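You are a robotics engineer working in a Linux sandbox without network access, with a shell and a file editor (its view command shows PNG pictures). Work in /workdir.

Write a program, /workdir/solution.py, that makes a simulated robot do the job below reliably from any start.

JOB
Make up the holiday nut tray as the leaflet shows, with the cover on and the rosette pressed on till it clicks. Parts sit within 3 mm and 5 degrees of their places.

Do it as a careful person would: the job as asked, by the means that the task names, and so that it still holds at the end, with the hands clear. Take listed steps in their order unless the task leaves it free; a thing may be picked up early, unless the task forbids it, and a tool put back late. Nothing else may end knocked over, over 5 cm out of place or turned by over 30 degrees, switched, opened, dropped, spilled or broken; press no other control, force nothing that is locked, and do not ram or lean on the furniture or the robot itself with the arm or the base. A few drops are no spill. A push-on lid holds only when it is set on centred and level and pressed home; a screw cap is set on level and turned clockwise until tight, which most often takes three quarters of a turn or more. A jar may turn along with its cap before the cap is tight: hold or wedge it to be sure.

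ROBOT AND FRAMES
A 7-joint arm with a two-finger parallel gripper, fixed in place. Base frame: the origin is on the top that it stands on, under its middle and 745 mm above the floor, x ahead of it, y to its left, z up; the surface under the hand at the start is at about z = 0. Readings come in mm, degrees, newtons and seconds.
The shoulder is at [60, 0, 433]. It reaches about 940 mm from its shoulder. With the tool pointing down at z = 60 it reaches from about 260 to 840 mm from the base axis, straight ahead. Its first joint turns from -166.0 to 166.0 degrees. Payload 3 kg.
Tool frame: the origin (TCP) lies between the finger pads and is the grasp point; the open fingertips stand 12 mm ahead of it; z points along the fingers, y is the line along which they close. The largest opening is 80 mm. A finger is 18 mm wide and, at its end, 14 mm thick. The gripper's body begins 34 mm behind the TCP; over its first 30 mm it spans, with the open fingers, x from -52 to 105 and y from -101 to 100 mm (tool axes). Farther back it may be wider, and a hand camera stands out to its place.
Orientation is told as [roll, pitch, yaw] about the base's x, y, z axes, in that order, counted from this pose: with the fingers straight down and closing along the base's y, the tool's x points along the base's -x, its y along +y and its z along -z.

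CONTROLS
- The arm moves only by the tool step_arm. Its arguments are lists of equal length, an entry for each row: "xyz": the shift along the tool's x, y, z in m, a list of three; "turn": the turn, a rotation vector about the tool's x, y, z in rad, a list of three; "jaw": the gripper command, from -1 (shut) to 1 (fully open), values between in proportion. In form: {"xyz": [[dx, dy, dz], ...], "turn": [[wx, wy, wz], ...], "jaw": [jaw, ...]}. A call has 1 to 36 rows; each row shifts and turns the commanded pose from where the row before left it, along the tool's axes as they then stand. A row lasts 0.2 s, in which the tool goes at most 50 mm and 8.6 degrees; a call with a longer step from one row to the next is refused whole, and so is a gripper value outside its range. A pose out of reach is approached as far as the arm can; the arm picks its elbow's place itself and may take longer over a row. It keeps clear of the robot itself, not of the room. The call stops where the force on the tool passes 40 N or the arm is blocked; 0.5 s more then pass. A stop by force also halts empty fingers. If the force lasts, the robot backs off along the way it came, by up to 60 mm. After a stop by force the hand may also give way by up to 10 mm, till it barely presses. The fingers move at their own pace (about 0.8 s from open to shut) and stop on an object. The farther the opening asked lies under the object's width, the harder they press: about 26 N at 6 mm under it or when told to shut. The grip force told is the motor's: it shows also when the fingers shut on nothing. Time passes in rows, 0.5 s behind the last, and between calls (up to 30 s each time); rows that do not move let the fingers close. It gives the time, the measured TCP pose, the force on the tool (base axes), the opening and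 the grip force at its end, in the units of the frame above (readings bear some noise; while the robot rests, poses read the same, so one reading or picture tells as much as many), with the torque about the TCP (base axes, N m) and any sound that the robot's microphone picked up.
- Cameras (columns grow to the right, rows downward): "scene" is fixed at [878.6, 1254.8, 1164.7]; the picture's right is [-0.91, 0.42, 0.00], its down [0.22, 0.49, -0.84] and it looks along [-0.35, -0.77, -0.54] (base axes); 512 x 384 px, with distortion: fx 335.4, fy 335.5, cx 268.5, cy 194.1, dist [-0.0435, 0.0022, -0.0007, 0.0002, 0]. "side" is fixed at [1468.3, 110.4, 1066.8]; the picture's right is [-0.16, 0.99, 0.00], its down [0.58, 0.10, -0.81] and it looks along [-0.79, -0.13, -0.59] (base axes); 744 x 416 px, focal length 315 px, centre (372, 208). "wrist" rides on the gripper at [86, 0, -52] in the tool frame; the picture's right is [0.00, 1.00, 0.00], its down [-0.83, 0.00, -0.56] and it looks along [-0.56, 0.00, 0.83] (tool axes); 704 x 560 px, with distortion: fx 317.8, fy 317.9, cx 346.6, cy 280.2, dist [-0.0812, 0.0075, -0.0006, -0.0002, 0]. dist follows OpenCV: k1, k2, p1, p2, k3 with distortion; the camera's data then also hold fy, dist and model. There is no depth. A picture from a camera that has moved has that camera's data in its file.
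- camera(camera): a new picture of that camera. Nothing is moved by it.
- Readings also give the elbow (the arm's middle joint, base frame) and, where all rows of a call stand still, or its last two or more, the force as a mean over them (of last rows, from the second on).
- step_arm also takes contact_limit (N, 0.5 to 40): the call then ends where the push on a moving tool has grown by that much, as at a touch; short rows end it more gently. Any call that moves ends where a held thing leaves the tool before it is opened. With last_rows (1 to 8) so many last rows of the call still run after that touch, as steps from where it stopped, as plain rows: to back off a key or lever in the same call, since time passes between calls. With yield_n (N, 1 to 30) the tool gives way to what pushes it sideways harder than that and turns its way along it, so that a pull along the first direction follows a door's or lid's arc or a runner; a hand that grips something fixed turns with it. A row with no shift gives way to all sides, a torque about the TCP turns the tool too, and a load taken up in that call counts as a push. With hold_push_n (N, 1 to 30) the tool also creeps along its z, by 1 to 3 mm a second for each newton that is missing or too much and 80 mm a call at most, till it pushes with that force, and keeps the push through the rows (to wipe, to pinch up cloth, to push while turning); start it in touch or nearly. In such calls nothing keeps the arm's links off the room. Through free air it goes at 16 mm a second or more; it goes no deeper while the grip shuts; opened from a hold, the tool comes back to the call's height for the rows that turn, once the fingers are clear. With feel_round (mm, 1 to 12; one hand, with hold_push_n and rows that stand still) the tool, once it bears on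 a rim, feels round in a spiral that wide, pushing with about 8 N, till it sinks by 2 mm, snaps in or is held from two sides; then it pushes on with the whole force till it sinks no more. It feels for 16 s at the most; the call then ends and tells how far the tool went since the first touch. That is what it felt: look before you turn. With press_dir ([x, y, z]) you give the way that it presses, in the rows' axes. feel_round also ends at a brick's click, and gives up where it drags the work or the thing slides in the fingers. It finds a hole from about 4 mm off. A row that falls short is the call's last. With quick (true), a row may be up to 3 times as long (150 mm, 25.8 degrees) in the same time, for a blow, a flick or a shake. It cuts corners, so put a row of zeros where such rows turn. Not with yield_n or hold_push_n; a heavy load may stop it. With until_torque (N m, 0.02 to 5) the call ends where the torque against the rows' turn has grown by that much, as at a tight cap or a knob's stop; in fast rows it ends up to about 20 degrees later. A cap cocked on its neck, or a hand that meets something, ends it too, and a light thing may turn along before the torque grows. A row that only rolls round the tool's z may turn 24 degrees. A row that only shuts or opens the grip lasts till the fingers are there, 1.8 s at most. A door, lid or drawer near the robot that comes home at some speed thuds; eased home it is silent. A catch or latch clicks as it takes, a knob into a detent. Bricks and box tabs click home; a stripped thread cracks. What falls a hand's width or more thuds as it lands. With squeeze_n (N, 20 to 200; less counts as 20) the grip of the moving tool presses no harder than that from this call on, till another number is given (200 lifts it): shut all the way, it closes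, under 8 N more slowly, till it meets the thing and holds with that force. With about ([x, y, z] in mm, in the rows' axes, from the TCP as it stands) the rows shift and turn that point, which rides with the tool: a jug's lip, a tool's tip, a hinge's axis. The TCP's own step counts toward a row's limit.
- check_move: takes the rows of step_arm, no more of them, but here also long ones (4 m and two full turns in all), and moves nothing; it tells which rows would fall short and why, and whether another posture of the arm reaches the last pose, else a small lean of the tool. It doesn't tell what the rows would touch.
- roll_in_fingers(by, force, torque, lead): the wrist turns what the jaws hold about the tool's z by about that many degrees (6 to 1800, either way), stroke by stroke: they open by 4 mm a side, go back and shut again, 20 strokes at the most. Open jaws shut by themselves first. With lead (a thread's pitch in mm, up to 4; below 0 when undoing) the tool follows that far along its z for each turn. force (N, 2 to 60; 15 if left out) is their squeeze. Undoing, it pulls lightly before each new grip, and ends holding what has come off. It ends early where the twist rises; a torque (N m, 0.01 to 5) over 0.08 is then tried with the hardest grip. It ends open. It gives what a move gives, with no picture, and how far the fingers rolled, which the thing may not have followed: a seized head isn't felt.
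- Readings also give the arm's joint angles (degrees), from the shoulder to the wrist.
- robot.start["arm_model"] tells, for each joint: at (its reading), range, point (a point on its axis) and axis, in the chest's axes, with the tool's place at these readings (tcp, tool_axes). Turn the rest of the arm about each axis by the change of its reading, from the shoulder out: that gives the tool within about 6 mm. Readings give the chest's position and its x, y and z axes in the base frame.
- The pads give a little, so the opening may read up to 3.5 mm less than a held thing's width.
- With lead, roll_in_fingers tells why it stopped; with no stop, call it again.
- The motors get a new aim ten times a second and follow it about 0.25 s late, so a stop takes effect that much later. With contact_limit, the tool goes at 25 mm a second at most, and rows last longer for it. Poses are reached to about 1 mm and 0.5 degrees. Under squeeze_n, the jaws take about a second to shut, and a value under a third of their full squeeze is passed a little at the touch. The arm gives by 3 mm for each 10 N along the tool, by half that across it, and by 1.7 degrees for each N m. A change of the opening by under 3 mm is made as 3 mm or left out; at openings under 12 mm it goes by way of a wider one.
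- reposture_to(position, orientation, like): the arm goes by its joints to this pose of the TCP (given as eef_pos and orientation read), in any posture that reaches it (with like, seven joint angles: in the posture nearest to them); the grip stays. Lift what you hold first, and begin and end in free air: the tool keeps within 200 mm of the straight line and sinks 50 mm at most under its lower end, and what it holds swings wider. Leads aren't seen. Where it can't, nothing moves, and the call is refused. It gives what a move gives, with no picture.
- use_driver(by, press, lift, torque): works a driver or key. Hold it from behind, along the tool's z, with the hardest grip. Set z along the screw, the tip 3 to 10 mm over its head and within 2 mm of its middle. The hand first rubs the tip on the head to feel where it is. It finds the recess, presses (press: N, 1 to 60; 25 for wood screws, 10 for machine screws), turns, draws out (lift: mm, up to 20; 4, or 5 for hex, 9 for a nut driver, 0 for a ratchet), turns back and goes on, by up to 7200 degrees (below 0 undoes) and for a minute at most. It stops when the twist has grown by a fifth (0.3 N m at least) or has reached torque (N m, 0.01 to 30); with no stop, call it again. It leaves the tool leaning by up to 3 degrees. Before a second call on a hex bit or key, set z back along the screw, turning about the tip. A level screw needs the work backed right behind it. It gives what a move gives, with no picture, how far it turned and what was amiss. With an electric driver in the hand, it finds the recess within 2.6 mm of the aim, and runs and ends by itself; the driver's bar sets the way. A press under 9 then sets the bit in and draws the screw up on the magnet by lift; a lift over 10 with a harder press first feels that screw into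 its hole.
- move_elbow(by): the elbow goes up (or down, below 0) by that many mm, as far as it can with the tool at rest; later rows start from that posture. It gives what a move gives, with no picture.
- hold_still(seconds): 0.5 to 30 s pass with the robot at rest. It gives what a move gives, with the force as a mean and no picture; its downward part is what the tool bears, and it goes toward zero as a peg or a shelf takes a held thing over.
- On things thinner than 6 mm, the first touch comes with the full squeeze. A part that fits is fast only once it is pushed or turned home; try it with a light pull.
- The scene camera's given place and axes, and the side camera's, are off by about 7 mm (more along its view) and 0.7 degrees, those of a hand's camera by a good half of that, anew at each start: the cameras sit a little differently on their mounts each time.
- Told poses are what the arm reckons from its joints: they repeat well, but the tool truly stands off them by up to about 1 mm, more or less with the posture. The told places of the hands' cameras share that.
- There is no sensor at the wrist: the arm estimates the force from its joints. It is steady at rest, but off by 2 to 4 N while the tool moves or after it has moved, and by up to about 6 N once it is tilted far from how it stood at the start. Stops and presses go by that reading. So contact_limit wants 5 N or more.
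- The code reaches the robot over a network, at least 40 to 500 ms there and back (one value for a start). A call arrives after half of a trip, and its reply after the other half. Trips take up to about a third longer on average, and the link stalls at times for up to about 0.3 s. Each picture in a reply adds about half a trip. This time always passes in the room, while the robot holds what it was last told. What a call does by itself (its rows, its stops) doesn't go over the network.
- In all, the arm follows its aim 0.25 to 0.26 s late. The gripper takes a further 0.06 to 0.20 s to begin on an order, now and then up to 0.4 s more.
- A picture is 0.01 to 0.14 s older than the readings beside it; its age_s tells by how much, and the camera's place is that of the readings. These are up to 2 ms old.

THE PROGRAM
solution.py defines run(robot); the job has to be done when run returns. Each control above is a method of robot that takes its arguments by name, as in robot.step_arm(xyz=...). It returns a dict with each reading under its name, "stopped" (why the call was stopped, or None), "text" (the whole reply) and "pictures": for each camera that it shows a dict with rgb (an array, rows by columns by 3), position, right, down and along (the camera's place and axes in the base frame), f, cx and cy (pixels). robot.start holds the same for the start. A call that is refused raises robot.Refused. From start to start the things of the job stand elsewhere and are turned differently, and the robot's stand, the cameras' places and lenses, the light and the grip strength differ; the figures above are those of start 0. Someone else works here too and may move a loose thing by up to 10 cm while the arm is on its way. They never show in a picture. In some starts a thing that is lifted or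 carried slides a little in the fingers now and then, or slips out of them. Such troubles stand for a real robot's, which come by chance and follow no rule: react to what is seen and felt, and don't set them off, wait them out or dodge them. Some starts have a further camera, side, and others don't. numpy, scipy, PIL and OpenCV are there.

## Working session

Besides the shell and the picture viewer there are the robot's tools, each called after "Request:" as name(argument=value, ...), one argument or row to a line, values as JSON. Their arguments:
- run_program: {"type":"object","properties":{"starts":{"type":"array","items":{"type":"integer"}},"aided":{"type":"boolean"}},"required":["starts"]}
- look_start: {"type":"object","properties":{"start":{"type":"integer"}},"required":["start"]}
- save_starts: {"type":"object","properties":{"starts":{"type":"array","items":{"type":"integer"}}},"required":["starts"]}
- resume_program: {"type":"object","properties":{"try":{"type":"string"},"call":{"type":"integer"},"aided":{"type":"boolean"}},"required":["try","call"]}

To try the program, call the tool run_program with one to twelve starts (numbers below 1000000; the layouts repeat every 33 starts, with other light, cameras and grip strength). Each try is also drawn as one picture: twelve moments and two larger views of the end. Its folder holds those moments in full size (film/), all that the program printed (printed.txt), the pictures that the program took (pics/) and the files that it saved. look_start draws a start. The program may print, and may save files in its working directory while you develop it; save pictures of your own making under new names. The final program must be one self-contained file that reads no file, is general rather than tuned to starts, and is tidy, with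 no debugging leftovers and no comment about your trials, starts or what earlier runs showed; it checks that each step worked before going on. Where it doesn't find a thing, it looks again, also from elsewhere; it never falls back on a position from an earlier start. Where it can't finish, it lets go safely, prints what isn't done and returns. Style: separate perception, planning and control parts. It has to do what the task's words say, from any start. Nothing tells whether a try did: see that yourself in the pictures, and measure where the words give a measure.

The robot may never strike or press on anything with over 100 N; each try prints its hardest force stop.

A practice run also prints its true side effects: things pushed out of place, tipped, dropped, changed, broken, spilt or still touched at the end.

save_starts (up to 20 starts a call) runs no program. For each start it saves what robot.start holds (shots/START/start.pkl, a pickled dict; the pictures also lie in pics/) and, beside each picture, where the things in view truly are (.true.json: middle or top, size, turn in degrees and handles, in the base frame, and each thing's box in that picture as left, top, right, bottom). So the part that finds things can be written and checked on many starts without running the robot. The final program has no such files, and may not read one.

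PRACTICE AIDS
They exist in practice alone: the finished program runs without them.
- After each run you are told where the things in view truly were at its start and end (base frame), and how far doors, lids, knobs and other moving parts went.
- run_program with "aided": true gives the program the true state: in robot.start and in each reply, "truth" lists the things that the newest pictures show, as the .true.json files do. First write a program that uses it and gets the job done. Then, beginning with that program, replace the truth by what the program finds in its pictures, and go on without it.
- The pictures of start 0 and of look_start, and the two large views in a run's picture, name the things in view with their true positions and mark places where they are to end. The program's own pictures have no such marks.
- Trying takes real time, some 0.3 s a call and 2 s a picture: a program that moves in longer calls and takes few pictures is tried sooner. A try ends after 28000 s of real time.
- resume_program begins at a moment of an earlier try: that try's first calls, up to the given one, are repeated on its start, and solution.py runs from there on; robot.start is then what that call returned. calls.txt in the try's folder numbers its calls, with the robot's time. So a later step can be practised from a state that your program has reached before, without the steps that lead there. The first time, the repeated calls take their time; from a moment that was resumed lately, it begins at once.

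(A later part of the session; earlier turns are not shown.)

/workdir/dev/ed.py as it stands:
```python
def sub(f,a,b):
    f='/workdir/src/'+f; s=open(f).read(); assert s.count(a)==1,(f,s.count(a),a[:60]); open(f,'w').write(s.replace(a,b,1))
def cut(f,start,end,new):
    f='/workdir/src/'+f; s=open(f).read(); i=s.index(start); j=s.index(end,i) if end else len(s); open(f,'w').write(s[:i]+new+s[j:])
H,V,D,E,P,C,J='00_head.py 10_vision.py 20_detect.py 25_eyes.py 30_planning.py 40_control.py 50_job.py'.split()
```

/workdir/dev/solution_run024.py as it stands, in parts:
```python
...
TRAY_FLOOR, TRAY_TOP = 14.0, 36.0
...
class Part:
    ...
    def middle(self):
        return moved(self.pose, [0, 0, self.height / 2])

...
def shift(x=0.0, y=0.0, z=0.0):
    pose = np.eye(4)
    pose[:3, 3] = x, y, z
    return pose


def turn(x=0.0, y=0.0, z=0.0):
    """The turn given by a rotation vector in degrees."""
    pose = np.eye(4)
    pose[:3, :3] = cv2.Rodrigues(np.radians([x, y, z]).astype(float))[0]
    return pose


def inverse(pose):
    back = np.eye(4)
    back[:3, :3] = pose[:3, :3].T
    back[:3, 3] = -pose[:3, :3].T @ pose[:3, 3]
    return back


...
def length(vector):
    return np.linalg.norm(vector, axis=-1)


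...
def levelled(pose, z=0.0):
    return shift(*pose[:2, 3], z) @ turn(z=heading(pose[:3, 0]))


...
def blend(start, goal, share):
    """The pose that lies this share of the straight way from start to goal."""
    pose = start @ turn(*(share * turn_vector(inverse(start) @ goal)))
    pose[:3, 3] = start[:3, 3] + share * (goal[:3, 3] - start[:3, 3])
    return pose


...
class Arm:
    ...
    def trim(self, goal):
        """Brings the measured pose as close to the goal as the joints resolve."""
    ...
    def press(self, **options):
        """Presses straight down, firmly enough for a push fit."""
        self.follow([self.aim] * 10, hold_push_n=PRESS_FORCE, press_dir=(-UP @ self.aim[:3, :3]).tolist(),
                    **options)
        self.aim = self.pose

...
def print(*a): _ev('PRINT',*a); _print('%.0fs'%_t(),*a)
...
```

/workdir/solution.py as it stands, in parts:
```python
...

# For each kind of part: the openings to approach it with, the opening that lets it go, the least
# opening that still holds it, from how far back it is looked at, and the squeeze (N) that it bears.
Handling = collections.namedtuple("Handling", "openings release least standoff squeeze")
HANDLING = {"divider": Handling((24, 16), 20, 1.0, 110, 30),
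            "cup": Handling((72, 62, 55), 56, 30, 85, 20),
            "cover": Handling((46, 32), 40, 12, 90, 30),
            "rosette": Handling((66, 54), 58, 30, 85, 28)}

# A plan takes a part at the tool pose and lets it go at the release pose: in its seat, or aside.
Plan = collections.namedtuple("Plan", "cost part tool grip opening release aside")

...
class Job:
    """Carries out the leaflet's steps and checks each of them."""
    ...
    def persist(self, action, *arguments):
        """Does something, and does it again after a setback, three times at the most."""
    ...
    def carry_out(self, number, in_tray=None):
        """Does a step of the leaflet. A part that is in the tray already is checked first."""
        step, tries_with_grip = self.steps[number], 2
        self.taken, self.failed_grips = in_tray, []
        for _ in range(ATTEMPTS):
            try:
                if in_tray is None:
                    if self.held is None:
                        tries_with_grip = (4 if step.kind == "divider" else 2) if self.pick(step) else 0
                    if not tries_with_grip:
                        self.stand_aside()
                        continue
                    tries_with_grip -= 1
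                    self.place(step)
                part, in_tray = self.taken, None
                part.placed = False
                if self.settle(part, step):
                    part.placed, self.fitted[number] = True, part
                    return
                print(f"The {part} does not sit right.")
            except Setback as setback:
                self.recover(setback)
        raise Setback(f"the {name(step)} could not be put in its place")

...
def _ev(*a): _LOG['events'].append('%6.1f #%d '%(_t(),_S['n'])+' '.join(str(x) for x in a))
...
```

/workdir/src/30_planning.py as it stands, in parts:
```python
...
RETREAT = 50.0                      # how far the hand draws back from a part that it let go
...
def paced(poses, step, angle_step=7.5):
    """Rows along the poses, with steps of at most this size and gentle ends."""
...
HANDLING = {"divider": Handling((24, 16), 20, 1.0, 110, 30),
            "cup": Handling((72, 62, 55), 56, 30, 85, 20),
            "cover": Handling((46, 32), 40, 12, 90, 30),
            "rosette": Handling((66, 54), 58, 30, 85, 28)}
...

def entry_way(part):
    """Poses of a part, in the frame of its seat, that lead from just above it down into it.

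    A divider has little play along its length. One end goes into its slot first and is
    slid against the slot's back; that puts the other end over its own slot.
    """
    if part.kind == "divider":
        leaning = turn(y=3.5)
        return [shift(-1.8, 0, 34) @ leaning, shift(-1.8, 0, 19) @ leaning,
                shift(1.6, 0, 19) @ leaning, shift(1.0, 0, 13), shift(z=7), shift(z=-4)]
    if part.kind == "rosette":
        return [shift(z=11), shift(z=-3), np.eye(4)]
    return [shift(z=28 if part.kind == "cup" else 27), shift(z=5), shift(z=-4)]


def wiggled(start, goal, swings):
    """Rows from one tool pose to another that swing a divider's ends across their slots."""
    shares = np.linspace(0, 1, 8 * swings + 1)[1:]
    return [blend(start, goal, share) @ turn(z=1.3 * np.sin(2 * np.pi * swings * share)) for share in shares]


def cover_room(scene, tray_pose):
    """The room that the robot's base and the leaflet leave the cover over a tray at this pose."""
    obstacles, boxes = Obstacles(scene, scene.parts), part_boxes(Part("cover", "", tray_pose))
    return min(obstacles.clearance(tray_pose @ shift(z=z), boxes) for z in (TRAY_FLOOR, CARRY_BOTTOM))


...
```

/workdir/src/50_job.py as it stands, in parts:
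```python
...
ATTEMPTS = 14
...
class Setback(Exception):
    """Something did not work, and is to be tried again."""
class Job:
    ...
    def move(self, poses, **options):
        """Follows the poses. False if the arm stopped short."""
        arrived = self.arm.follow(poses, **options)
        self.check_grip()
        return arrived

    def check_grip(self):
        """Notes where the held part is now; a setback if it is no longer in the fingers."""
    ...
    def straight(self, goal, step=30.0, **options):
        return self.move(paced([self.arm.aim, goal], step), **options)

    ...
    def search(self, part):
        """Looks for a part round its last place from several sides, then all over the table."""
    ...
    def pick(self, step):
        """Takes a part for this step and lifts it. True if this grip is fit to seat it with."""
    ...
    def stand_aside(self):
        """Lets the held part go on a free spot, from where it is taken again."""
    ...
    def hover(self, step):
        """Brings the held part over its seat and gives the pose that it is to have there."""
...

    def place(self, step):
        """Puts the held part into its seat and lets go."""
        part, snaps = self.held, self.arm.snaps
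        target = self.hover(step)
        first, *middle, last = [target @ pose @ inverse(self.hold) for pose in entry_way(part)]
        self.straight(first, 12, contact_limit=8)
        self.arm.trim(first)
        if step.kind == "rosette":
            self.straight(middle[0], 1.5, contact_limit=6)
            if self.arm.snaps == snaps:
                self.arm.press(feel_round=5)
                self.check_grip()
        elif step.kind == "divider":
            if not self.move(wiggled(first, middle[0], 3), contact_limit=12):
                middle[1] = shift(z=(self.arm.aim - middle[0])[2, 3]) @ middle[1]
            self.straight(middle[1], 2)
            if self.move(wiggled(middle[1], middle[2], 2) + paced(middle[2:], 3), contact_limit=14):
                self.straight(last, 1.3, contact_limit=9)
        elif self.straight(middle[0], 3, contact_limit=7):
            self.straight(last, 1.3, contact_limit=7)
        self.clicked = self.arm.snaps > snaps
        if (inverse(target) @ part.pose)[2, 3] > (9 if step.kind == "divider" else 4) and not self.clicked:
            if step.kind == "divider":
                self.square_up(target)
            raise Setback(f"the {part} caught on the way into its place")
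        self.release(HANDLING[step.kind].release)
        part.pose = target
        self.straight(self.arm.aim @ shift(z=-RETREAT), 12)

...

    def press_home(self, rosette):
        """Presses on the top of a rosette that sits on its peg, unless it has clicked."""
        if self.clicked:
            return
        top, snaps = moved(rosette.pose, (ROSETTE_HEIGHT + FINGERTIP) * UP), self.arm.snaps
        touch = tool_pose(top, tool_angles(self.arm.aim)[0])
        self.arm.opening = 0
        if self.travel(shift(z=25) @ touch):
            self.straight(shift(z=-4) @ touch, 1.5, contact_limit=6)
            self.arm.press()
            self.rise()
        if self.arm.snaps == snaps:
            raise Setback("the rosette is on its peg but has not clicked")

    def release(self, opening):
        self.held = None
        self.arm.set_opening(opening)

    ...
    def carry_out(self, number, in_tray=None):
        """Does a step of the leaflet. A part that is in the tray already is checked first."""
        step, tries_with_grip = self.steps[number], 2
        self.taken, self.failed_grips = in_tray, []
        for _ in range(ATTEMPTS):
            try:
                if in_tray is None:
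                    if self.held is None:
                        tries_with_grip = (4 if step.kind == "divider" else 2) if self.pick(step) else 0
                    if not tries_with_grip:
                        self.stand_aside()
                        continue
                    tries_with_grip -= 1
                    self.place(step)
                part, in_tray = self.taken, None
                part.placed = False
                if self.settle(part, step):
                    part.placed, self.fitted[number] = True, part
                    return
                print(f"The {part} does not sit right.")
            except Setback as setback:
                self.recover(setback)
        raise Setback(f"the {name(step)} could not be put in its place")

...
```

Request:
run_program(
  starts=[51,73],
  aided=true,
)

```text
start 51: the program ran to its end; ended at 995 s after 525 calls; force stops 1, the hardest at 40 N; side effects: none; picture: runs/026_start51/film.png
truly, at the start (base frame, mm): marble tray middle [446.0, 53.0, 18.0], turned -137.0 degrees; long divider middle [605.0, 159.0, 19.0], turned -45.0 degrees; short divider middle [381.0, -115.0, 19.0], turned -45.0 degrees; long divider middle [578.0, 132.0, 19.0], turned -45.0 degrees; short divider middle [354.0, -142.0, 19.0], turned -45.0 degrees; hazelnut cup middle [705.0, 427.0, 27.0], turned -85.0 degrees; chickpea cup middle [624.0, 337.0, 27.0], turned -22.0 degrees; pistachio cup middle [715.0, 148.0, 27.0], turned -135.0 degrees; raisin cup middle [595.0, 268.0, 27.0], turned -135.0 degrees; turkish delight cup middle [877.0, 243.0, 27.0], turned -93.0 degrees; raisin cup middle [783.0, 185.0, 27.0], turned -77.0 degrees; pistachio cup middle [774.0, 307.0, 27.0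], turned -169.0 degrees; chickpea cup middle [655.0, 208.0, 27.0], turned -135.0 degrees; hazelnut cup middle [550.0, 382.0, 19.0], turned 15.0 degrees; tray cover middle [223.0, -223.0, 42.0], turned -135.0 degrees; rosette middle [260.0, -11.0, 19.0], turned 65.0 degrees
truly, at the end (base frame, mm): marble tray middle [429.0, 40.0, 18.0], turned -134.0 degrees; long divider middle [451.0, 20.0, 25.0], turned 46.0 degrees; short divider middle [385.0, -119.0, 19.0], turned -45.0 degrees; long divider middle [409.0, 60.0, 25.0], turned -134.0 degrees; short divider middle [354.0, -142.0, 19.0], turned -45.0 degrees; hazelnut cup middle [705.0, 427.0, 27.0], turned -86.0 degrees; chickpea cup middle [625.0, 338.0, 27.0], turned -22.0 degrees; pistachio cup middle [715.0, 148.0, 27.0], turned -135.0 degrees; raisin cup middle [595.0, 268.0, 27.0], turned -135.0 degrees; turkish delight cup middle [878.0, 243.0, 27.0], turned -93.0 degrees; raisin cup middle [783.0, 185.0, 27.0], turned -77.0 degrees; pistachio cup middle [774.0, 307.0, 27.0], turned -170.0 degrees; chickpea cup middle [655.0, 208.0, 27.0], turned -135.0 degrees; hazelnut cup middle [550.0, 382.0, 19.0], turned 15.0 degrees; tray cover middle [223.0, -223.0, 42.0], turned -135.0 degrees; rosette middle [260.0, -11.0, 19.0], turned 65.0 degrees
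982s Stopping: the short divider caught on the way into its place.
995s Not done: short divider, short divider, red cup, blue cup, green cup, white cup, purple cup, white cup, green cup, blue cup, red cup, cover, rosette.
JUDGE BAD worst 492.8 short divider 193.8, short divider 137.8, red cup 337.7, blue cup 278.1, green cup 348.3, white cup 218.9, purple cup 492.8, white cup 345.6, green cup 283.5, blue cup 296.3, red cup 405.3, cover 334.1, rosette 188.5
calls 524 pics 58 cpu 33

start 73: the program ran to its end; ended at 976 s after 528 calls; force stops 1, the hardest at 40 N; side effects: none; picture: runs/026_start73/film.png
truly, at the start (base frame, mm): marble tray middle [325.0, -62.0, 18.0], turned -2.0 degrees; long divider middle [316.0, 140.0, 19.0], turned 0.0 degrees; short divider middle [351.0, -212.0, 19.0], turned 0.0 degrees; long divider middle [316.0, 102.0, 19.0], turned 0.0 degrees; short divider middle [351.0, -250.0, 19.0], turned 0.0 degrees; hazelnut cup middle [262.0, 289.0, 27.0], turned 134.0 degrees; chickpea cup middle [234.0, 360.0, 27.0], turned -2.0 degrees; pistachio cup middle [401.0, 210.0, 27.0], turned -90.0 degrees; raisin cup middle [231.0, 210.0, 27.0], turned -90.0 degrees; turkish delight cup middle [467.0, 380.0, 24.0], turned 80.0 degrees; raisin cup middle [460.0, 278.0, 25.0], turned -81.0 degrees; pistachio cup middle [332.0, 403.0, 27.0], turned -29.0 degrees; chickpea cup middle [316.0, 210.0, 27.0], turned -90.0 degrees; hazelnut cup middle [103.0, 317.0, 19.0], turned -94.0 degrees; tray cover middle [316.0, -400.0, 42.0], turned -90.0 degrees; rosette middle [210.0, -231.0, 19.0], turned -90.0 degrees
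truly, at the end (base frame, mm): marble tray middle [339.0, -57.0, 18.0], turned -1.0 degrees; long divider middle [338.0, -87.0, 25.0], turned -1.0 degrees; short divider middle [371.0, -58.0, 25.0], turned 89.0 degrees; long divider middle [339.0, -28.0, 25.0], turned -1.0 degrees; short divider middle [351.0, -248.0, 19.0], turned 0.0 degrees; hazelnut cup middle [262.0, 289.0, 27.0], turned 134.0 degrees; chickpea cup middle [234.0, 360.0, 27.0], turned -2.0 degrees; pistachio cup middle [401.0, 210.0, 27.0], turned -90.0 degrees; raisin cup middle [231.0, 210.0, 27.0], turned -90.0 degrees; turkish delight cup middle [467.0, 380.0, 24.0], turned 80.0 degrees; raisin cup middle [460.0, 278.0, 25.0], turned -81.0 degrees; pistachio cup middle [332.0, 403.0, 27.0], turned -29.0 degrees; chickpea cup middle [316.0, 210.0, 27.0], turned -90.0 degrees; hazelnut cup middle [103.0, 317.0, 19.0], turned -94.0 degrees; tray cover middle [316.0, -399.0, 42.0], turned -90.0 degrees; rosette middle [210.0, -230.0, 19.0], turned -90.0 degrees
976s Not done: short divider, red cup, blue cup, green cup, white cup, purple cup, white cup, green cup, blue cup, red cup, cover, rosette.
JUDGE BAD worst 455.4 short divider 64.0, red cup 288.3, blue cup 211.5, green cup 211.2, white cup 269.6, purple cup 455.4, white cup 318.6, green cup 347.0, blue cup 324.8, red cup 427.7, cover 342.8, rosette 225.7
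calls 527 pics 62 cpu 34
```

```bash
cd /workdir && for r in 51 73; do echo == $r; python3 - runs/026_start$r/events.txt <<'E'
import sys,re
L=open(sys.argv[1]).read().split('\n'); h=''
for l in L:
    if ' hand ' in l: m=re.search(r'err(\[[^]]*\]) tilt \S+/(\S+)',l); h='z%s t%s'%(m.group(1).split(',')[-1][:-1],m.group(2))
    if 'TRIAL' in l: print(l.split('TRIAL')[1].replace('lat ','').replace('along ','').replace('ok1 ','').replace('True','T').replace('False','F'),'|',h)
    if 'passed its' in l: print('   40N')
E
done
```

```text
== 51
 long A 0 0 T z1 -0.2 f1 1.2 f2 -3.8 Z -0.2 OK | z 0.3 t0
 long C 0 0 T z1 0.3 f1 0.7 f2 -3.7 Z -0.3 OK | z -0.2 t0
 long A 1.2 0 T z1 -0.2 f1 1.8 f2 -5.3 Z -0.4 OK | z 0.0 t0
 long C 1.2 0 T z1 1.0 f1 1.1 f2 -5.7 Z -0.5 OK | z -0.0 t0
 long A -1.2 0 T z1 0.1 f1 0.4 f2 -6.2 Z -0.3 OK | z 0.5 t0
 long C -1.2 0 T z1 -0.2 f1 0.5 f2 -3.8 Z -0.2 OK | z 0.0 t0
 long A 2 0 T z1 2.4 f1 6.8 f2 -3.5 Z 9.9 CAUGHT | z -0.4 t0
 long C 2 0 T z1 0.5 f1 1.1 f2 -0.7 Z 4.8 CAUGHT | z -8.9 t5
 long A -2 0 T z1 0.0 f1 1.3 f2 -3.0 Z -0.4 OK | z 0.4 t0
 long C -2 0 T z1 0.4 f1 1.3 f2 -4.4 Z -0.2 OK | z 0.2 t0
 long A 0 1.5 T z1 1.6 f1 5.8 f2 -10.4 Z 9.0 CAUGHT | z 0.4 t1
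 long C 0 1.5 T z1 0.5 f1 0.1 f2 -0.8 Z 9.6 CAUGHT | z -0.7 t6
   40N
 long A 0 -1.5 T z1 -0.2 f1 -0.5 f2 -0.2 Z -0.1 OK | z 0.0 t0
 long C 0 -1.5 T z1 0.4 f1 1.4 f2 -8.7 Z 17.0 CAUGHT | z -0.5 t0
 long A 2.8 0 F z1 2.6 f1 1.8 f2 -2.0 Z 21.8 CAUGHT | z 0.5 t0
 long C 2.8 0 T z1 0.3 f1 1.0 f2 -2.9 Z 17.1 CAUGHT | z -0.0 t1
 long A -2.8 0 T z1 2.6 f1 8.6 f2 -5.8 Z 21.6 CAUGHT | z -0.1 t1
 long C -2.8 0 T z1 0.3 f1 1.9 f2 -4.4 Z -0.1 OK | z -0.1 t1
 short A 0 0 T z1 0.1 f1 1.3 f2 -3.2 Z 0.6 OK | z -0.2 t0
 short C 0 0 T z1 -0.1 f1 1.4 f2 -3.3 Z 0.2 OK | z -0.5 t0
 short A 1.2 0 T z1 0.1 f1 0.5 f2 -5.1 Z 16.7 CAUGHT | z 0.6 t0
 short C 1.2 0 T z1 0.7 f1 0.9 f2 -3.0 Z 0.1 OK | z -0.2 t1
 short A -1.2 0 T z1 0.2 f1 1.5 f2 -2.7 Z -0.3 OK | z -0.2 t0
 short C -1.2 0 T z1 0.5 f1 1.5 f2 -1.1 Z -0.1 OK | z 0.1 t0
 short A 2 0 T z1 0.6 f1 4.2 f2 -3.3 Z 11.6 CAUGHT | z -0.0 t0
 short C 2 0 F z1 4.8 f1 0.7 f2 -1.3 Z 11.0 CAUGHT | z -3.9 t6
 short A -2 0 F z1 14.1 f1 1.6 f2 -2.3 Z 32.5 CAUGHT | z 2.2 t6
 short C -2 0 F z1 4.9 f1 3.4 f2 -3.4 Z 23.9 CAUGHT | z -5.2 t4
 short A 0 1.5 T z1 0.3 f1 2.9 f2 -0.9 Z 8.3 CAUGHT | z -6.2 t4
 short C 0 1.5 T z1 0.7 f1 0.5 f2 -2.2 Z 7.5 CAUGHT | z -2.5 t5
 short A 0 -1.5 T z1 -0.6 f1 1.1 f2 -0.9 Z 11.0 CAUGHT | z -2.7 t5
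 short C 0 -1.5 T z1 0.3 f1 0.2 f2 -1.3 Z 11.7 CAUGHT | z -3.0 t5
 short A 2.8 0 F z1 4.7 f1 -0.3 f2 -1.6 Z 23.6 CAUGHT | z -2.1 t4
 short C 2.8 0 F z1 4.8 f1 0.9 f2 -1.5 Z 23.6 CAUGHT | z -1.2 t4
 short A -2.8 0 F z1 4.8 f1 1.8 f2 -3.1 Z 23.5 CAUGHT | z -1.5 t3
 short C -2.8 0 F z1 5.4 f1 2.6 f2 -3.1 Z 23.8 CAUGHT | z -1.1 t3
== 73
 long A 0 0 T z1 -0.3 f1 -0.2 f2 -9.4 Z -0.4 OK | z 0.2 t0
   40N
 long C 0 0 T z1 0.2 f1 0.6 f2 -4.9 Z -0.3 OK | z -0.1 t0
 long A 1.2 0 T z1 1.5 f1 3.5 f2 -2.5 Z 10.0 CAUGHT | z 0.4 t0
 long C 1.2 0 T z1 0.2 f1 0.2 f2 -4.2 Z 0.0 OK | z 0.1 t0
 long A -1.2 0 T z1 -0.5 f1 1.1 f2 -6.2 Z -0.1 OK | z 0.1 t0
 long C -1.2 0 T z1 0.3 f1 0.1 f2 -5.2 Z -0.3 OK | z 0.7 t0
 long A 2 0 T z1 -0.1 f1 0.1 f2 -7.1 Z 17.4 CAUGHT | z 0.3 t1
 long C 2 0 T z1 -0.0 f1 0.9 f2 -5.4 Z -0.5 OK | z 0.2 t0
 long A -2 0 T z1 -0.6 f1 1.4 f2 -5.2 Z -0.4 OK | z 0.0 t0
 long C -2 0 T z1 0.6 f1 1.8 f2 -6.9 Z -0.6 OK | z 0.1 t0
 long A 0 1.5 T z1 -0.7 f1 -2.2 f2 -7.8 Z 0.5 OK | z -0.4 t0
 long C 0 1.5 T z1 0.1 f1 0.3 f2 -7.0 Z 0.6 OK | z -0.1 t0
 long A 0 -1.5 T z1 0.7 f1 -0.2 f2 -2.1 Z -0.3 OK | z 0.1 t0
 long C 0 -1.5 T z1 0.2 f1 0.1 f2 -7.7 Z 17.0 CAUGHT | z 0.4 t0
 long A 2.8 0 F z1 2.2 f1 0.8 f2 -1.8 Z 20.1 CAUGHT | z -0.5 t0
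 long C 2.8 0 T z1 1.9 f1 3.6 f2 -3.7 Z 13.7 CAUGHT | z 0.0 t0
 long A -2.8 0 T z1 -0.1 f1 -0.3 f2 -2.5 Z 17.0 CAUGHT | z -0.2 t0
 long C -2.8 0 T z1 -0.1 f1 -0.5 f2 -5.3 Z 16.8 CAUGHT | z -0.8 t0
 short A 0 0 T z1 0.5 f1 -0.6 f2 -7.1 Z -0.6 OK | z 0.7 t0
 short C 0 0 T z1 0.3 f1 -0.3 f2 -3.0 Z -0.5 OK | z 0.7 t0
 short A 1.2 0 T z1 2.3 f1 4.5 f2 -5.7 Z 12.8 CAUGHT | z 0.9 t0
 short C 1.2 0 T z1 -0.1 f1 -0.3 f2 -2.0 Z 11.4 CAUGHT | z -4.4 t4
 short A -1.2 0 T z1 -0.2 f1 0.1 f2 -4.4 Z -0.7 OK | z -0.1 t1
 short C -1.2 0 T z1 0.3 f1 -0.8 f2 -3.8 Z -0.3 OK | z -0.5 t0
 short A 2 0 T z1 1.3 f1 5.9 f2 -2.8 Z 12.5 CAUGHT | z -0.3 t0
 short C 2 0 T z1 0.8 f1 0.3 f2 -2.0 Z 17.9 CAUGHT | z 0.1 t1
 short A -2 0 T z1 -0.4 f1 0.5 f2 -3.8 Z -0.9 OK | z 0.3 t1
 short C -2 0 T z1 0.8 f1 0.5 f2 -2.8 Z -0.3 OK | z 0.4 t1
 short A 0 1.5 T z1 1.1 f1 2.8 f2 -11.7 Z 8.9 CAUGHT | z 0.3 t1
 short C 0 1.5 T z1 1.6 f1 3.3 f2 -8.7 Z -0.9 OK | z -0.4 t0
 short A 0 -1.5 T z1 0.0 f1 1.1 f2 -1.2 Z -0.4 OK | z -0.5 t1
 short C 0 -1.5 T z1 0.3 f1 -0.5 f2 -0.6 Z -0.5 OK | z 0.3 t1
 short A 2.8 0 F z1 2.4 f1 -1.2 f2 0.7 Z 21.7 CAUGHT | z 0.1 t0
 short C 2.8 0 T z1 2.2 f1 4.0 f2 -0.6 Z 21.5 CAUGHT | z -0.1 t0
 short A -2.8 0 T z1 -0.2 f1 0.7 f2 -5.4 Z 15.6 CAUGHT | z 0.6 t0
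 short C -2.8 0 T z1 0.1 f1 0.4 f2 -4.3 Z 17.5 CAUGHT | z 0.5 t0
```

```bash
cd /workdir/dev && cat > e1.py <<'E'
from ed import *
cut(P,'def wiggled(','def cover_room(','''def wiggled(start, goal, early, late):
    """Rows between two tool poses, which swing a divider across its slots for a share of the way."""
    rows = np.arange(1, 31)
    shares = np.interp(rows, [0, 3, 27, 30], [0, early, late, 1])
    swings = 1.3 * np.sin(np.pi / 4 * np.clip(rows - 3, 0, 24))
    return [blend(start, goal, share) @ turn(z=swing) for share, swing in zip(shares, swings)]


''')
cut(P,'def entry_way(','    if part.kind == "rosette":\n        return [shift(z=11)','''def entry_way(part, attempt):
    """Poses of a part, in the frame of its seat, that lead from just above it down into it.

    A divider has little play along its length. One end goes into its slot first and is
    slid against the slot's back; that puts the other end over its own slot. Further
    attempts aim a little to either side.
    """
    if part.kind == "divider":
        side, leaning = (0, 1.3, -1.3)[attempt % 3], turn(y=3.5)
        return [shift(-1, side, 34) @ leaning, shift(-1, side, 19) @ leaning,
                shift(1.6, side, 19) @ leaning, shift(1, side, 13), shift(z=7), shift(z=-4)]
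''')
cut(J,'    def place(self','    def press_home(','''    def place(self, step, attempt):
        """Puts the held part into its seat and lets go."""
        part, snaps = self.held, self.arm.snaps
        target = self.hover(step)
        first, *middle, last = [target @ pose @ inverse(self.hold) for pose in entry_way(part, attempt)]
        self.straight(first, 12, contact_limit=8)
        self.arm.trim(first)
        if step.kind == "rosette":
            self.straight(middle[0], 1.5, contact_limit=6)
            if self.arm.snaps == snaps:
                self.arm.press(feel_round=5)
                self.check_grip()
        elif step.kind == "divider":
            if self.find_slots(*middle):
                self.straight(last, 1.3, contact_limit=9)
        elif self.straight(middle[0], 3, contact_limit=7):
            self.straight(last, 1.3, contact_limit=7)
        self.clicked = self.arm.snaps > snaps
        if (inverse(target) @ part.pose)[2, 3] > 4 and not self.clicked:
            if step.kind == "divider":
                self.square_up(target)
            raise Setback(f"the {part} caught on the way into its place")
        self.release(HANDLING[step.kind].release)
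        part.pose = target
        self.straight(self.arm.aim @ shift(z=-RETREAT), 12)

    def find_slots(self, dipped, slid, level, lowered):
        """Feels a divider's ends into their slots, one after the other. False if it was stopped."""
        if not self.move(wiggled(self.arm.aim, dipped, 0.33, 0.67), contact_limit=10):
            slid = shift(z=(self.arm.aim - dipped)[2, 3]) @ slid
        self.straight(slid, 2)
        return self.move(wiggled(slid, level, 0.02, 0.5) + paced([level, lowered], 3), contact_limit=12)

    def square_up(self, seat):
        """Presses the held divider on the tops of the tray's walls, which levels it in the fingers."""
        rest = seat @ shift(0, 10, TRAY_TOP - TRAY_FLOOR) @ inverse(self.hold)
        self.straight(shift(z=rest[2, 3] + 16 - self.arm.aim[2, 3]) @ self.arm.aim, 5)
        self.straight(shift(z=16) @ rest, 5)
        self.straight(shift(z=-8) @ rest, 1.3, contact_limit=7)
        self.arm.press()
        self.hold = inverse(self.arm.pose) @ levelled(self.arm.pose @ self.hold, TRAY_TOP)

''')
cut(J,'        step, tries_with_grip = self.steps','                part, in_tray = self.taken','''        step, tries_with_grip = self.steps[number], 0
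        self.taken, self.failed_grips = in_tray, []
        for attempt in range(ATTEMPTS):
            try:
                if in_tray is None:
                    if self.held is None:
                        tries_with_grip = (4 if step.kind == "divider" else 2) if self.pick(step) else 0
                    if not tries_with_grip:
                        self.stand_aside()
                        continue
                    tries_with_grip -= 1
                    self.place(step, attempt)
''')
E
python3 e1.py; cd ..; sed -n '/def carry_out/,/def shifted_cups/p' src/50_job.py; ./mk
```

```text
    def carry_out(self, number, in_tray=None):
        """Does a step of the leaflet. A part that is in the tray already is checked first."""
        step, tries_with_grip = self.steps[number], 0
        self.taken, self.failed_grips = in_tray, []
        for attempt in range(ATTEMPTS):
            try:
                if in_tray is None:
                    if self.held is None:
                        tries_with_grip = (4 if step.kind == "divider" else 2) if self.pick(step) else 0
                    if not tries_with_grip:
                        self.stand_aside()
                        continue
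                    tries_with_grip -= 1
                    self.place(step, attempt)
                part, in_tray = self.taken, None
                part.placed = False
                if self.settle(part, step):
                    part.placed, self.fitted[number] = True, part
                    return
                print(f"The {part} does not sit right.")
            except Setback as setback:
                self.recover(setback)
        raise Setback(f"the {name(step)} could not be put in its place")

    def shifted_cups(self):
2317 lines
```

```bash
cd /workdir/dev && cat > e1.py <<'E'
from ed import *
sub(J,"step, tries_with_grip = self.steps[number], 0","step, tries, last_try = self.steps[number], 0, 1")
sub(J,"for attempt in range(ATTEMPTS):","for _ in range(ATTEMPTS):")
cut(J,"                        tries_with_grip = (4","                part, in_tray = self.taken",'''                        last_try = tries + (HANDLING[step.kind].tries if self.pick(step) else 0)
                    if tries == last_try:
                        self.stand_aside()
                        continue
                    tries += 1
                    self.place(step, tries - 1)
''')
cut(P,"# For each kind of part: the openings","# A plan takes",'''# For each kind of part: the openings to approach it with, the opening that lets it go, the least
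# opening that still holds it, from how far back it is looked at, the squeeze (N) that it bears,
# and how often it is offered to its seat before it is gripped anew.
Handling = collections.namedtuple("Handling", "openings release least standoff squeeze tries")
HANDLING = {"divider": Handling((24, 16), 20, 1.0, 110, 30, 6),
            "cup": Handling((72, 62, 55), 56, 30, 85, 20, 2),
            "cover": Handling((46, 32), 40, 12, 90, 30, 2),
            "rosette": Handling((66, 54), 58, 30, 85, 28, 2)}

''')
E
python3 e1.py; cd ..; ./mk; sed -i 's/\[2, 3\] > 4 and not self.clicked/[2, 3] > _TH[0] and not self.clicked/' solution.py; cat >> solution.py <<'E'
_hv=Job.hover; _seen=set(); _TH=[4]
def _hover(s,step):
    t=_hv(s,step); _TH[0]=4
    if id(s.held) not in _seen:
        _seen.add(id(s.held)); k=len(_seen)
        if k%2: t=t@shift(3.2,0,0); _TH[0]=14; _ev('INJECT along, release')
        else: t=t@shift(2.5,0,0)@turn(z=1); _ev('INJECT along+yaw')
    return t
Job.hover=_hover
def _all(s):
    s.persist(s.get_bearings); s.persist(s.make_room,40)
    for i in range(4): s.carry_out(i)
Job.do_all=_all
E
```

```text
2318 lines
```

Request:
run_program(
  starts=[51,68,6],
  aided=true,
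)

```text
start 51: the program ran to its end; ended at 743 s after 510 calls; force stops 2, the hardest at 52 N; side effects: none; picture: runs/027_start51/film.png
truly, at the start (base frame, mm): marble tray middle [446.0, 53.0, 18.0], turned -137.0 degrees; long divider middle [605.0, 159.0, 19.0], turned -45.0 degrees; short divider middle [381.0, -115.0, 19.0], turned -45.0 degrees; long divider middle [578.0, 132.0, 19.0], turned -45.0 degrees; short divider middle [354.0, -142.0, 19.0], turned -45.0 degrees; hazelnut cup middle [705.0, 427.0, 27.0], turned -85.0 degrees; chickpea cup middle [624.0, 337.0, 27.0], turned -22.0 degrees; pistachio cup middle [715.0, 148.0, 27.0], turned -135.0 degrees; raisin cup middle [595.0, 268.0, 27.0], turned -135.0 degrees; turkish delight cup middle [877.0, 243.0, 27.0], turned -93.0 degrees; raisin cup middle [783.0, 185.0, 27.0], turned -77.0 degrees; pistachio cup middle [774.0, 307.0, 27.0], turned -169.0 degrees; chickpea cup middle [655.0, 208.0, 27.0], turned -135.0 degrees; hazelnut cup middle [550.0, 382.0, 19.0], turned 15.0 degrees; tray cover middle [223.0, -223.0, 42.0], turned -135.0 degrees; rosette middle [260.0, -11.0, 19.0], turned 65.0 degrees
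truly, at the end (base frame, mm): marble tray middle [446.0, 53.0, 18.0], turned -137.0 degrees; long divider middle [466.0, 33.0, 25.0], turned 43.0 degrees; short divider middle [381.0, -115.0, 19.0], turned -45.0 degrees; long divider middle [558.0, 112.0, 6.0], turned -47.0 degrees; short divider middle [354.0, -142.0, 19.0], turned -45.0 degrees; hazelnut cup middle [705.0, 427.0, 27.0], turned -86.0 degrees; chickpea cup middle [625.0, 338.0, 27.0], turned -22.0 degrees; pistachio cup middle [715.0, 148.0, 27.0], turned -135.0 degrees; raisin cup middle [595.0, 268.0, 27.0], turned -135.0 degrees; turkish delight cup middle [878.0, 243.0, 27.0], turned -93.0 degrees; raisin cup middle [783.0, 185.0, 27.0], turned -77.0 degrees; pistachio cup middle [774.0, 307.0, 27.0], turned -170.0 degrees; chickpea cup middle [655.0, 208.0, 27.0], turned -135.0 degrees; hazelnut cup middle [550.0, 382.0, 19.0], turned 15.0 degrees; tray cover middle [223.0, -223.0, 42.0], turned -135.0 degrees; rosette middle [260.0, -11.0, 19.0], turned 65.0 degrees
121s The long divider does not sit right.
208s Setback: the long divider caught on the way into its place.
209s Setback: the long divider could not be brought over its place.
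211s Setback: the long divider could not be brought over its place.
212s Setback: the long divider could not be brought over its place.
213s Setback: the long divider could not be brought over its place.
214s Setback: the long divider could not be brought over its place.
226s The long divider is not where it was; looking for it.
291s Setback: the long divider was not found.
300s The long divider is not where it was; looking for it.
364s Setback: the long divider was not found.
374s The long divider is not where it was; looking for it.
439s Setback: the long divider was not found.
448s The long divider is not where it was; looking for it.
506s Setback: the long divider was not found.
523s The long divider is not where it was; looking for it.
587s Setback: the long divider was not found.
596s The long divider is not where it was; looking for it.
654s Setback: the long divider was not found.
671s The long divider is not where it was; looking for it.
735s Setback: the long divider was not found.
741s Stopping: the long divider could not be put in its place.
743s Not done: long divider, short divider, short divider, red cup, blue cup, green cup, white cup, purple cup, white cup, green cup, blue cup, red cup, cover, rosette.
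JUDGE BAD worst 472.0 long divider 56.8, short divider 209.5, short divider 152.1, red cup 327.9, blue cup 260.1, green cup 330.5, white cup 199.6, purple cup 472.0, white cup 324.5, green cup 261.3, blue cup 272.6, red cup 381.7, cover 354.9, rosette 207.5
calls 509 pics 138 cpu 72

start 68: the program ran to its end; ended at 1243 s after 612 calls; force stops 0; side effects: none; picture: runs/027_start68/film.png
truly, at the start (base frame, mm): marble tray middle [297.0, -57.0, 18.0], turned -168.0 degrees; long divider middle [316.0, 140.0, 19.0], turned 0.0 degrees; short divider middle [351.0, -212.0, 19.0], turned 0.0 degrees; long divider middle [316.0, 102.0, 19.0], turned 0.0 degrees; short divider middle [351.0, -250.0, 19.0], turned 0.0 degrees; hazelnut cup middle [316.0, 290.0, 27.0], turned -90.0 degrees; chickpea cup middle [218.0, 293.0, 27.0], turned -153.0 degrees; pistachio cup middle [401.0, 210.0, 27.0], turned -90.0 degrees; raisin cup middle [231.0, 210.0, 27.0], turned -90.0 degrees; turkish delight cup middle [467.0, 398.0, 24.0], turned -111.0 degrees; raisin cup middle [435.0, 310.0, 27.0], turned -170.0 degrees; pistachio cup middle [316.0, 370.0, 27.0], turned -90.0 degrees; chickpea cup middle [316.0, 210.0, 27.0], turned -90.0 degrees; hazelnut cup middle [88.0, 246.0, 19.0], turned -109.0 degrees; tray cover middle [316.0, -400.0, 42.0], turned -90.0 degrees; rosette middle [185.0, -243.0, 19.0], turned 156.0 degrees
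truly, at the end (base frame, mm): marble tray middle [296.0, -57.0, 18.0], turned -171.0 degrees; long divider middle [305.0, -78.0, 27.0], turned -170.0 degrees; short divider middle [342.0, -50.0, 47.0], turned 102.0 degrees; long divider middle [291.0, -28.0, 25.0], turned -171.0 degrees; short divider middle [351.0, -250.0, 19.0], turned 0.0 degrees; hazelnut cup middle [316.0, 290.0, 27.0], turned -90.0 degrees; chickpea cup middle [218.0, 293.0, 27.0], turned -153.0 degrees; pistachio cup middle [401.0, 210.0, 27.0], turned -90.0 degrees; raisin cup middle [231.0, 210.0, 27.0], turned -90.0 degrees; turkish delight cup middle [467.0, 398.0, 24.0], turned -112.0 degrees; raisin cup middle [435.0, 310.0, 27.0], turned -170.0 degrees; pistachio cup middle [316.0, 370.0, 27.0], turned -90.0 degrees; chickpea cup middle [316.0, 210.0, 27.0], turned -90.0 degrees; hazelnut cup middle [88.0, 246.0, 19.0], turned -109.0 degrees; tray cover middle [316.0, -400.0, 42.0], turned -90.0 degrees; rosette middle [185.0, -243.0, 19.0], turned 156.0 degrees
187s The long divider does not sit right.
304s Setback: the long divider caught on the way into its place.
306s Setback: the long divider could not be brought over its place.
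308s Setback: the long divider could not be brought over its place.
309s Setback: the long divider could not be brought over its place.
310s Setback: the long divider could not be brought over its place.
311s Setback: the long divider could not be brought over its place.
436s The short divider does not sit right.
442s The short divider is not where it was; looking for it.
529s Setback: the short divider was not found.
542s The short divider is not where it was; looking for it.
624s Setback: the short divider was not found.
637s The short divider is not where it was; looking for it.
720s Setback: the short divider was not found.
733s The short divider is not where it was; looking for it.
816s Setback: the short divider was not found.
830s The short divider is not where it was; looking for it.
912s Setback: the short divider was not found.
937s The short divider does not show clearly in the fingers.
969s Setback: the short divider caught on the way into its place.
994s Setback: the short divider caught on the way into its place.
1026s Setback: the short divider caught on the way into its place.
1030s The tray is not where it was; looking for it.
1081s Setback: the short divider caught on the way into its place.
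1115s Setback: the short divider caught on the way into its place.
1150s Setback: the short divider caught on the way into its place.
1226s Setback: the short divider caught on the way into its place.
1228s Stopping: the short divider could not be put in its place.
1242s Not done: short divider, short divider, red cup, blue cup, green cup, white cup, purple cup, white cup, green cup, blue cup, red cup, cover, rosette.
JUDGE BAD worst 486.2 long divider 8.7, short divider 26.4, short divider 81.6, red cup 396.8, blue cup 323.5, green cup 369.5, white cup 287.3, purple cup 486.2, white cup 277.1, green cup 207.1, blue cup 212.8, red cup 290.8, cover 343.6, rosette 226.4
calls 611 pics 130 cpu 81

start 6: the program ran to its end; ended at 510 s after 294 calls; force stops 0; side effects: none; picture: runs/027_start6/film.png
truly, at the start (base frame, mm): marble tray middle [468.0, 10.0, 18.0], turned -133.0 degrees; long divider middle [605.0, 159.0, 19.0], turned -45.0 degrees; short divider middle [381.0, -115.0, 19.0], turned -45.0 degrees; long divider middle [578.0, 132.0, 19.0], turned -45.0 degrees; short divider middle [354.0, -142.0, 19.0], turned -45.0 degrees; hazelnut cup middle [711.0, 265.0, 27.0], turned -135.0 degrees; chickpea cup middle [577.0, 451.0, 19.0], turned -67.0 degrees; pistachio cup middle [745.0, 112.0, 27.0], turned -101.0 degrees; raisin cup middle [595.0, 268.0, 27.0], turned -135.0 degrees; turkish delight cup middle [734.0, 398.0, 27.0], turned -21.0 degrees; raisin cup middle [771.0, 205.0, 27.0], turned -135.0 degrees; pistachio cup middle [778.0, 314.0, 27.0], turned -144.0 degrees; chickpea cup middle [676.0, 197.0, 27.0], turned 23.0 degrees; hazelnut cup middle [633.0, 354.0, 27.0], turned -131.0 degrees; tray cover middle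 [223.0, -223.0, 42.0], turned -135.0 degrees; rosette middle [268.0, -29.0, 19.0], turned -135.0 degrees
truly, at the end (base frame, mm): marble tray middle [466.0, 13.0, 18.0], turned -132.0 degrees; long divider middle [488.0, -6.0, 25.0], turned 48.0 degrees; short divider middle [488.0, 37.0, 25.0], turned -42.0 degrees; long divider middle [445.0, 32.0, 25.0], turned -132.0 degrees; short divider middle [445.0, -11.0, 25.0], turned -42.0 degrees; hazelnut cup middle [711.0, 264.0, 27.0], turned -135.0 degrees; chickpea cup middle [577.0, 451.0, 19.0], turned -67.0 degrees; pistachio cup middle [745.0, 112.0, 27.0], turned -101.0 degrees; raisin cup middle [595.0, 268.0, 27.0], turned -135.0 degrees; turkish delight cup middle [734.0, 397.0, 27.0], turned -21.0 degrees; raisin cup middle [771.0, 204.0, 27.0], turned -135.0 degrees; pistachio cup middle [778.0, 314.0, 27.0], turned -144.0 degrees; chickpea cup middle [676.0, 197.0, 27.0], turned 23.0 degrees; hazelnut cup middle [633.0, 354.0, 27.0], turned -131.0 degrees; tray cover middle [223.0, -223.0, 42.0], turned -135.0 degrees; rosette middle [268.0, -29.0, 19.0], turned -135.0 degrees
112s The long divider does not sit right.
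161s The long divider does not sit right.
203s Setback: the long divider caught on the way into its place.
204s Setback: the long divider could not be brought over its place.
205s Setback: the long divider could not be brought over its place.
206s Setback: the long divider could not be brought over its place.
207s Setback: the long divider could not be brought over its place.
208s Setback: the long divider could not be brought over its place.
262s The long divider does not sit right.
340s Setback: the long divider caught on the way into its place.
342s Setback: the long divider could not be brought over its place.
343s Setback: the long divider could not be brought over its place.
344s Setback: the long divider could not be brought over its place.
345s Setback: the long divider could not be brought over its place.
345s Setback: the long divider could not be brought over its place.
479s Setback: the short divider caught on the way into its place.
510s Not done: red cup, blue cup, green cup, white cup, purple cup, white cup, green cup, blue cup, red cup, cover, rosette.
JUDGE BAD worst 468.3 red cup 289.7, blue cup 278.4, green cup 335.0, white cup 224.7, purple cup 468.3, white cup 348.0, green cup 278.9, blue cup 291.5, red cup 420.6, cover 338.8, rosette 212.9
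calls 293 pics 45 cpu 29
```

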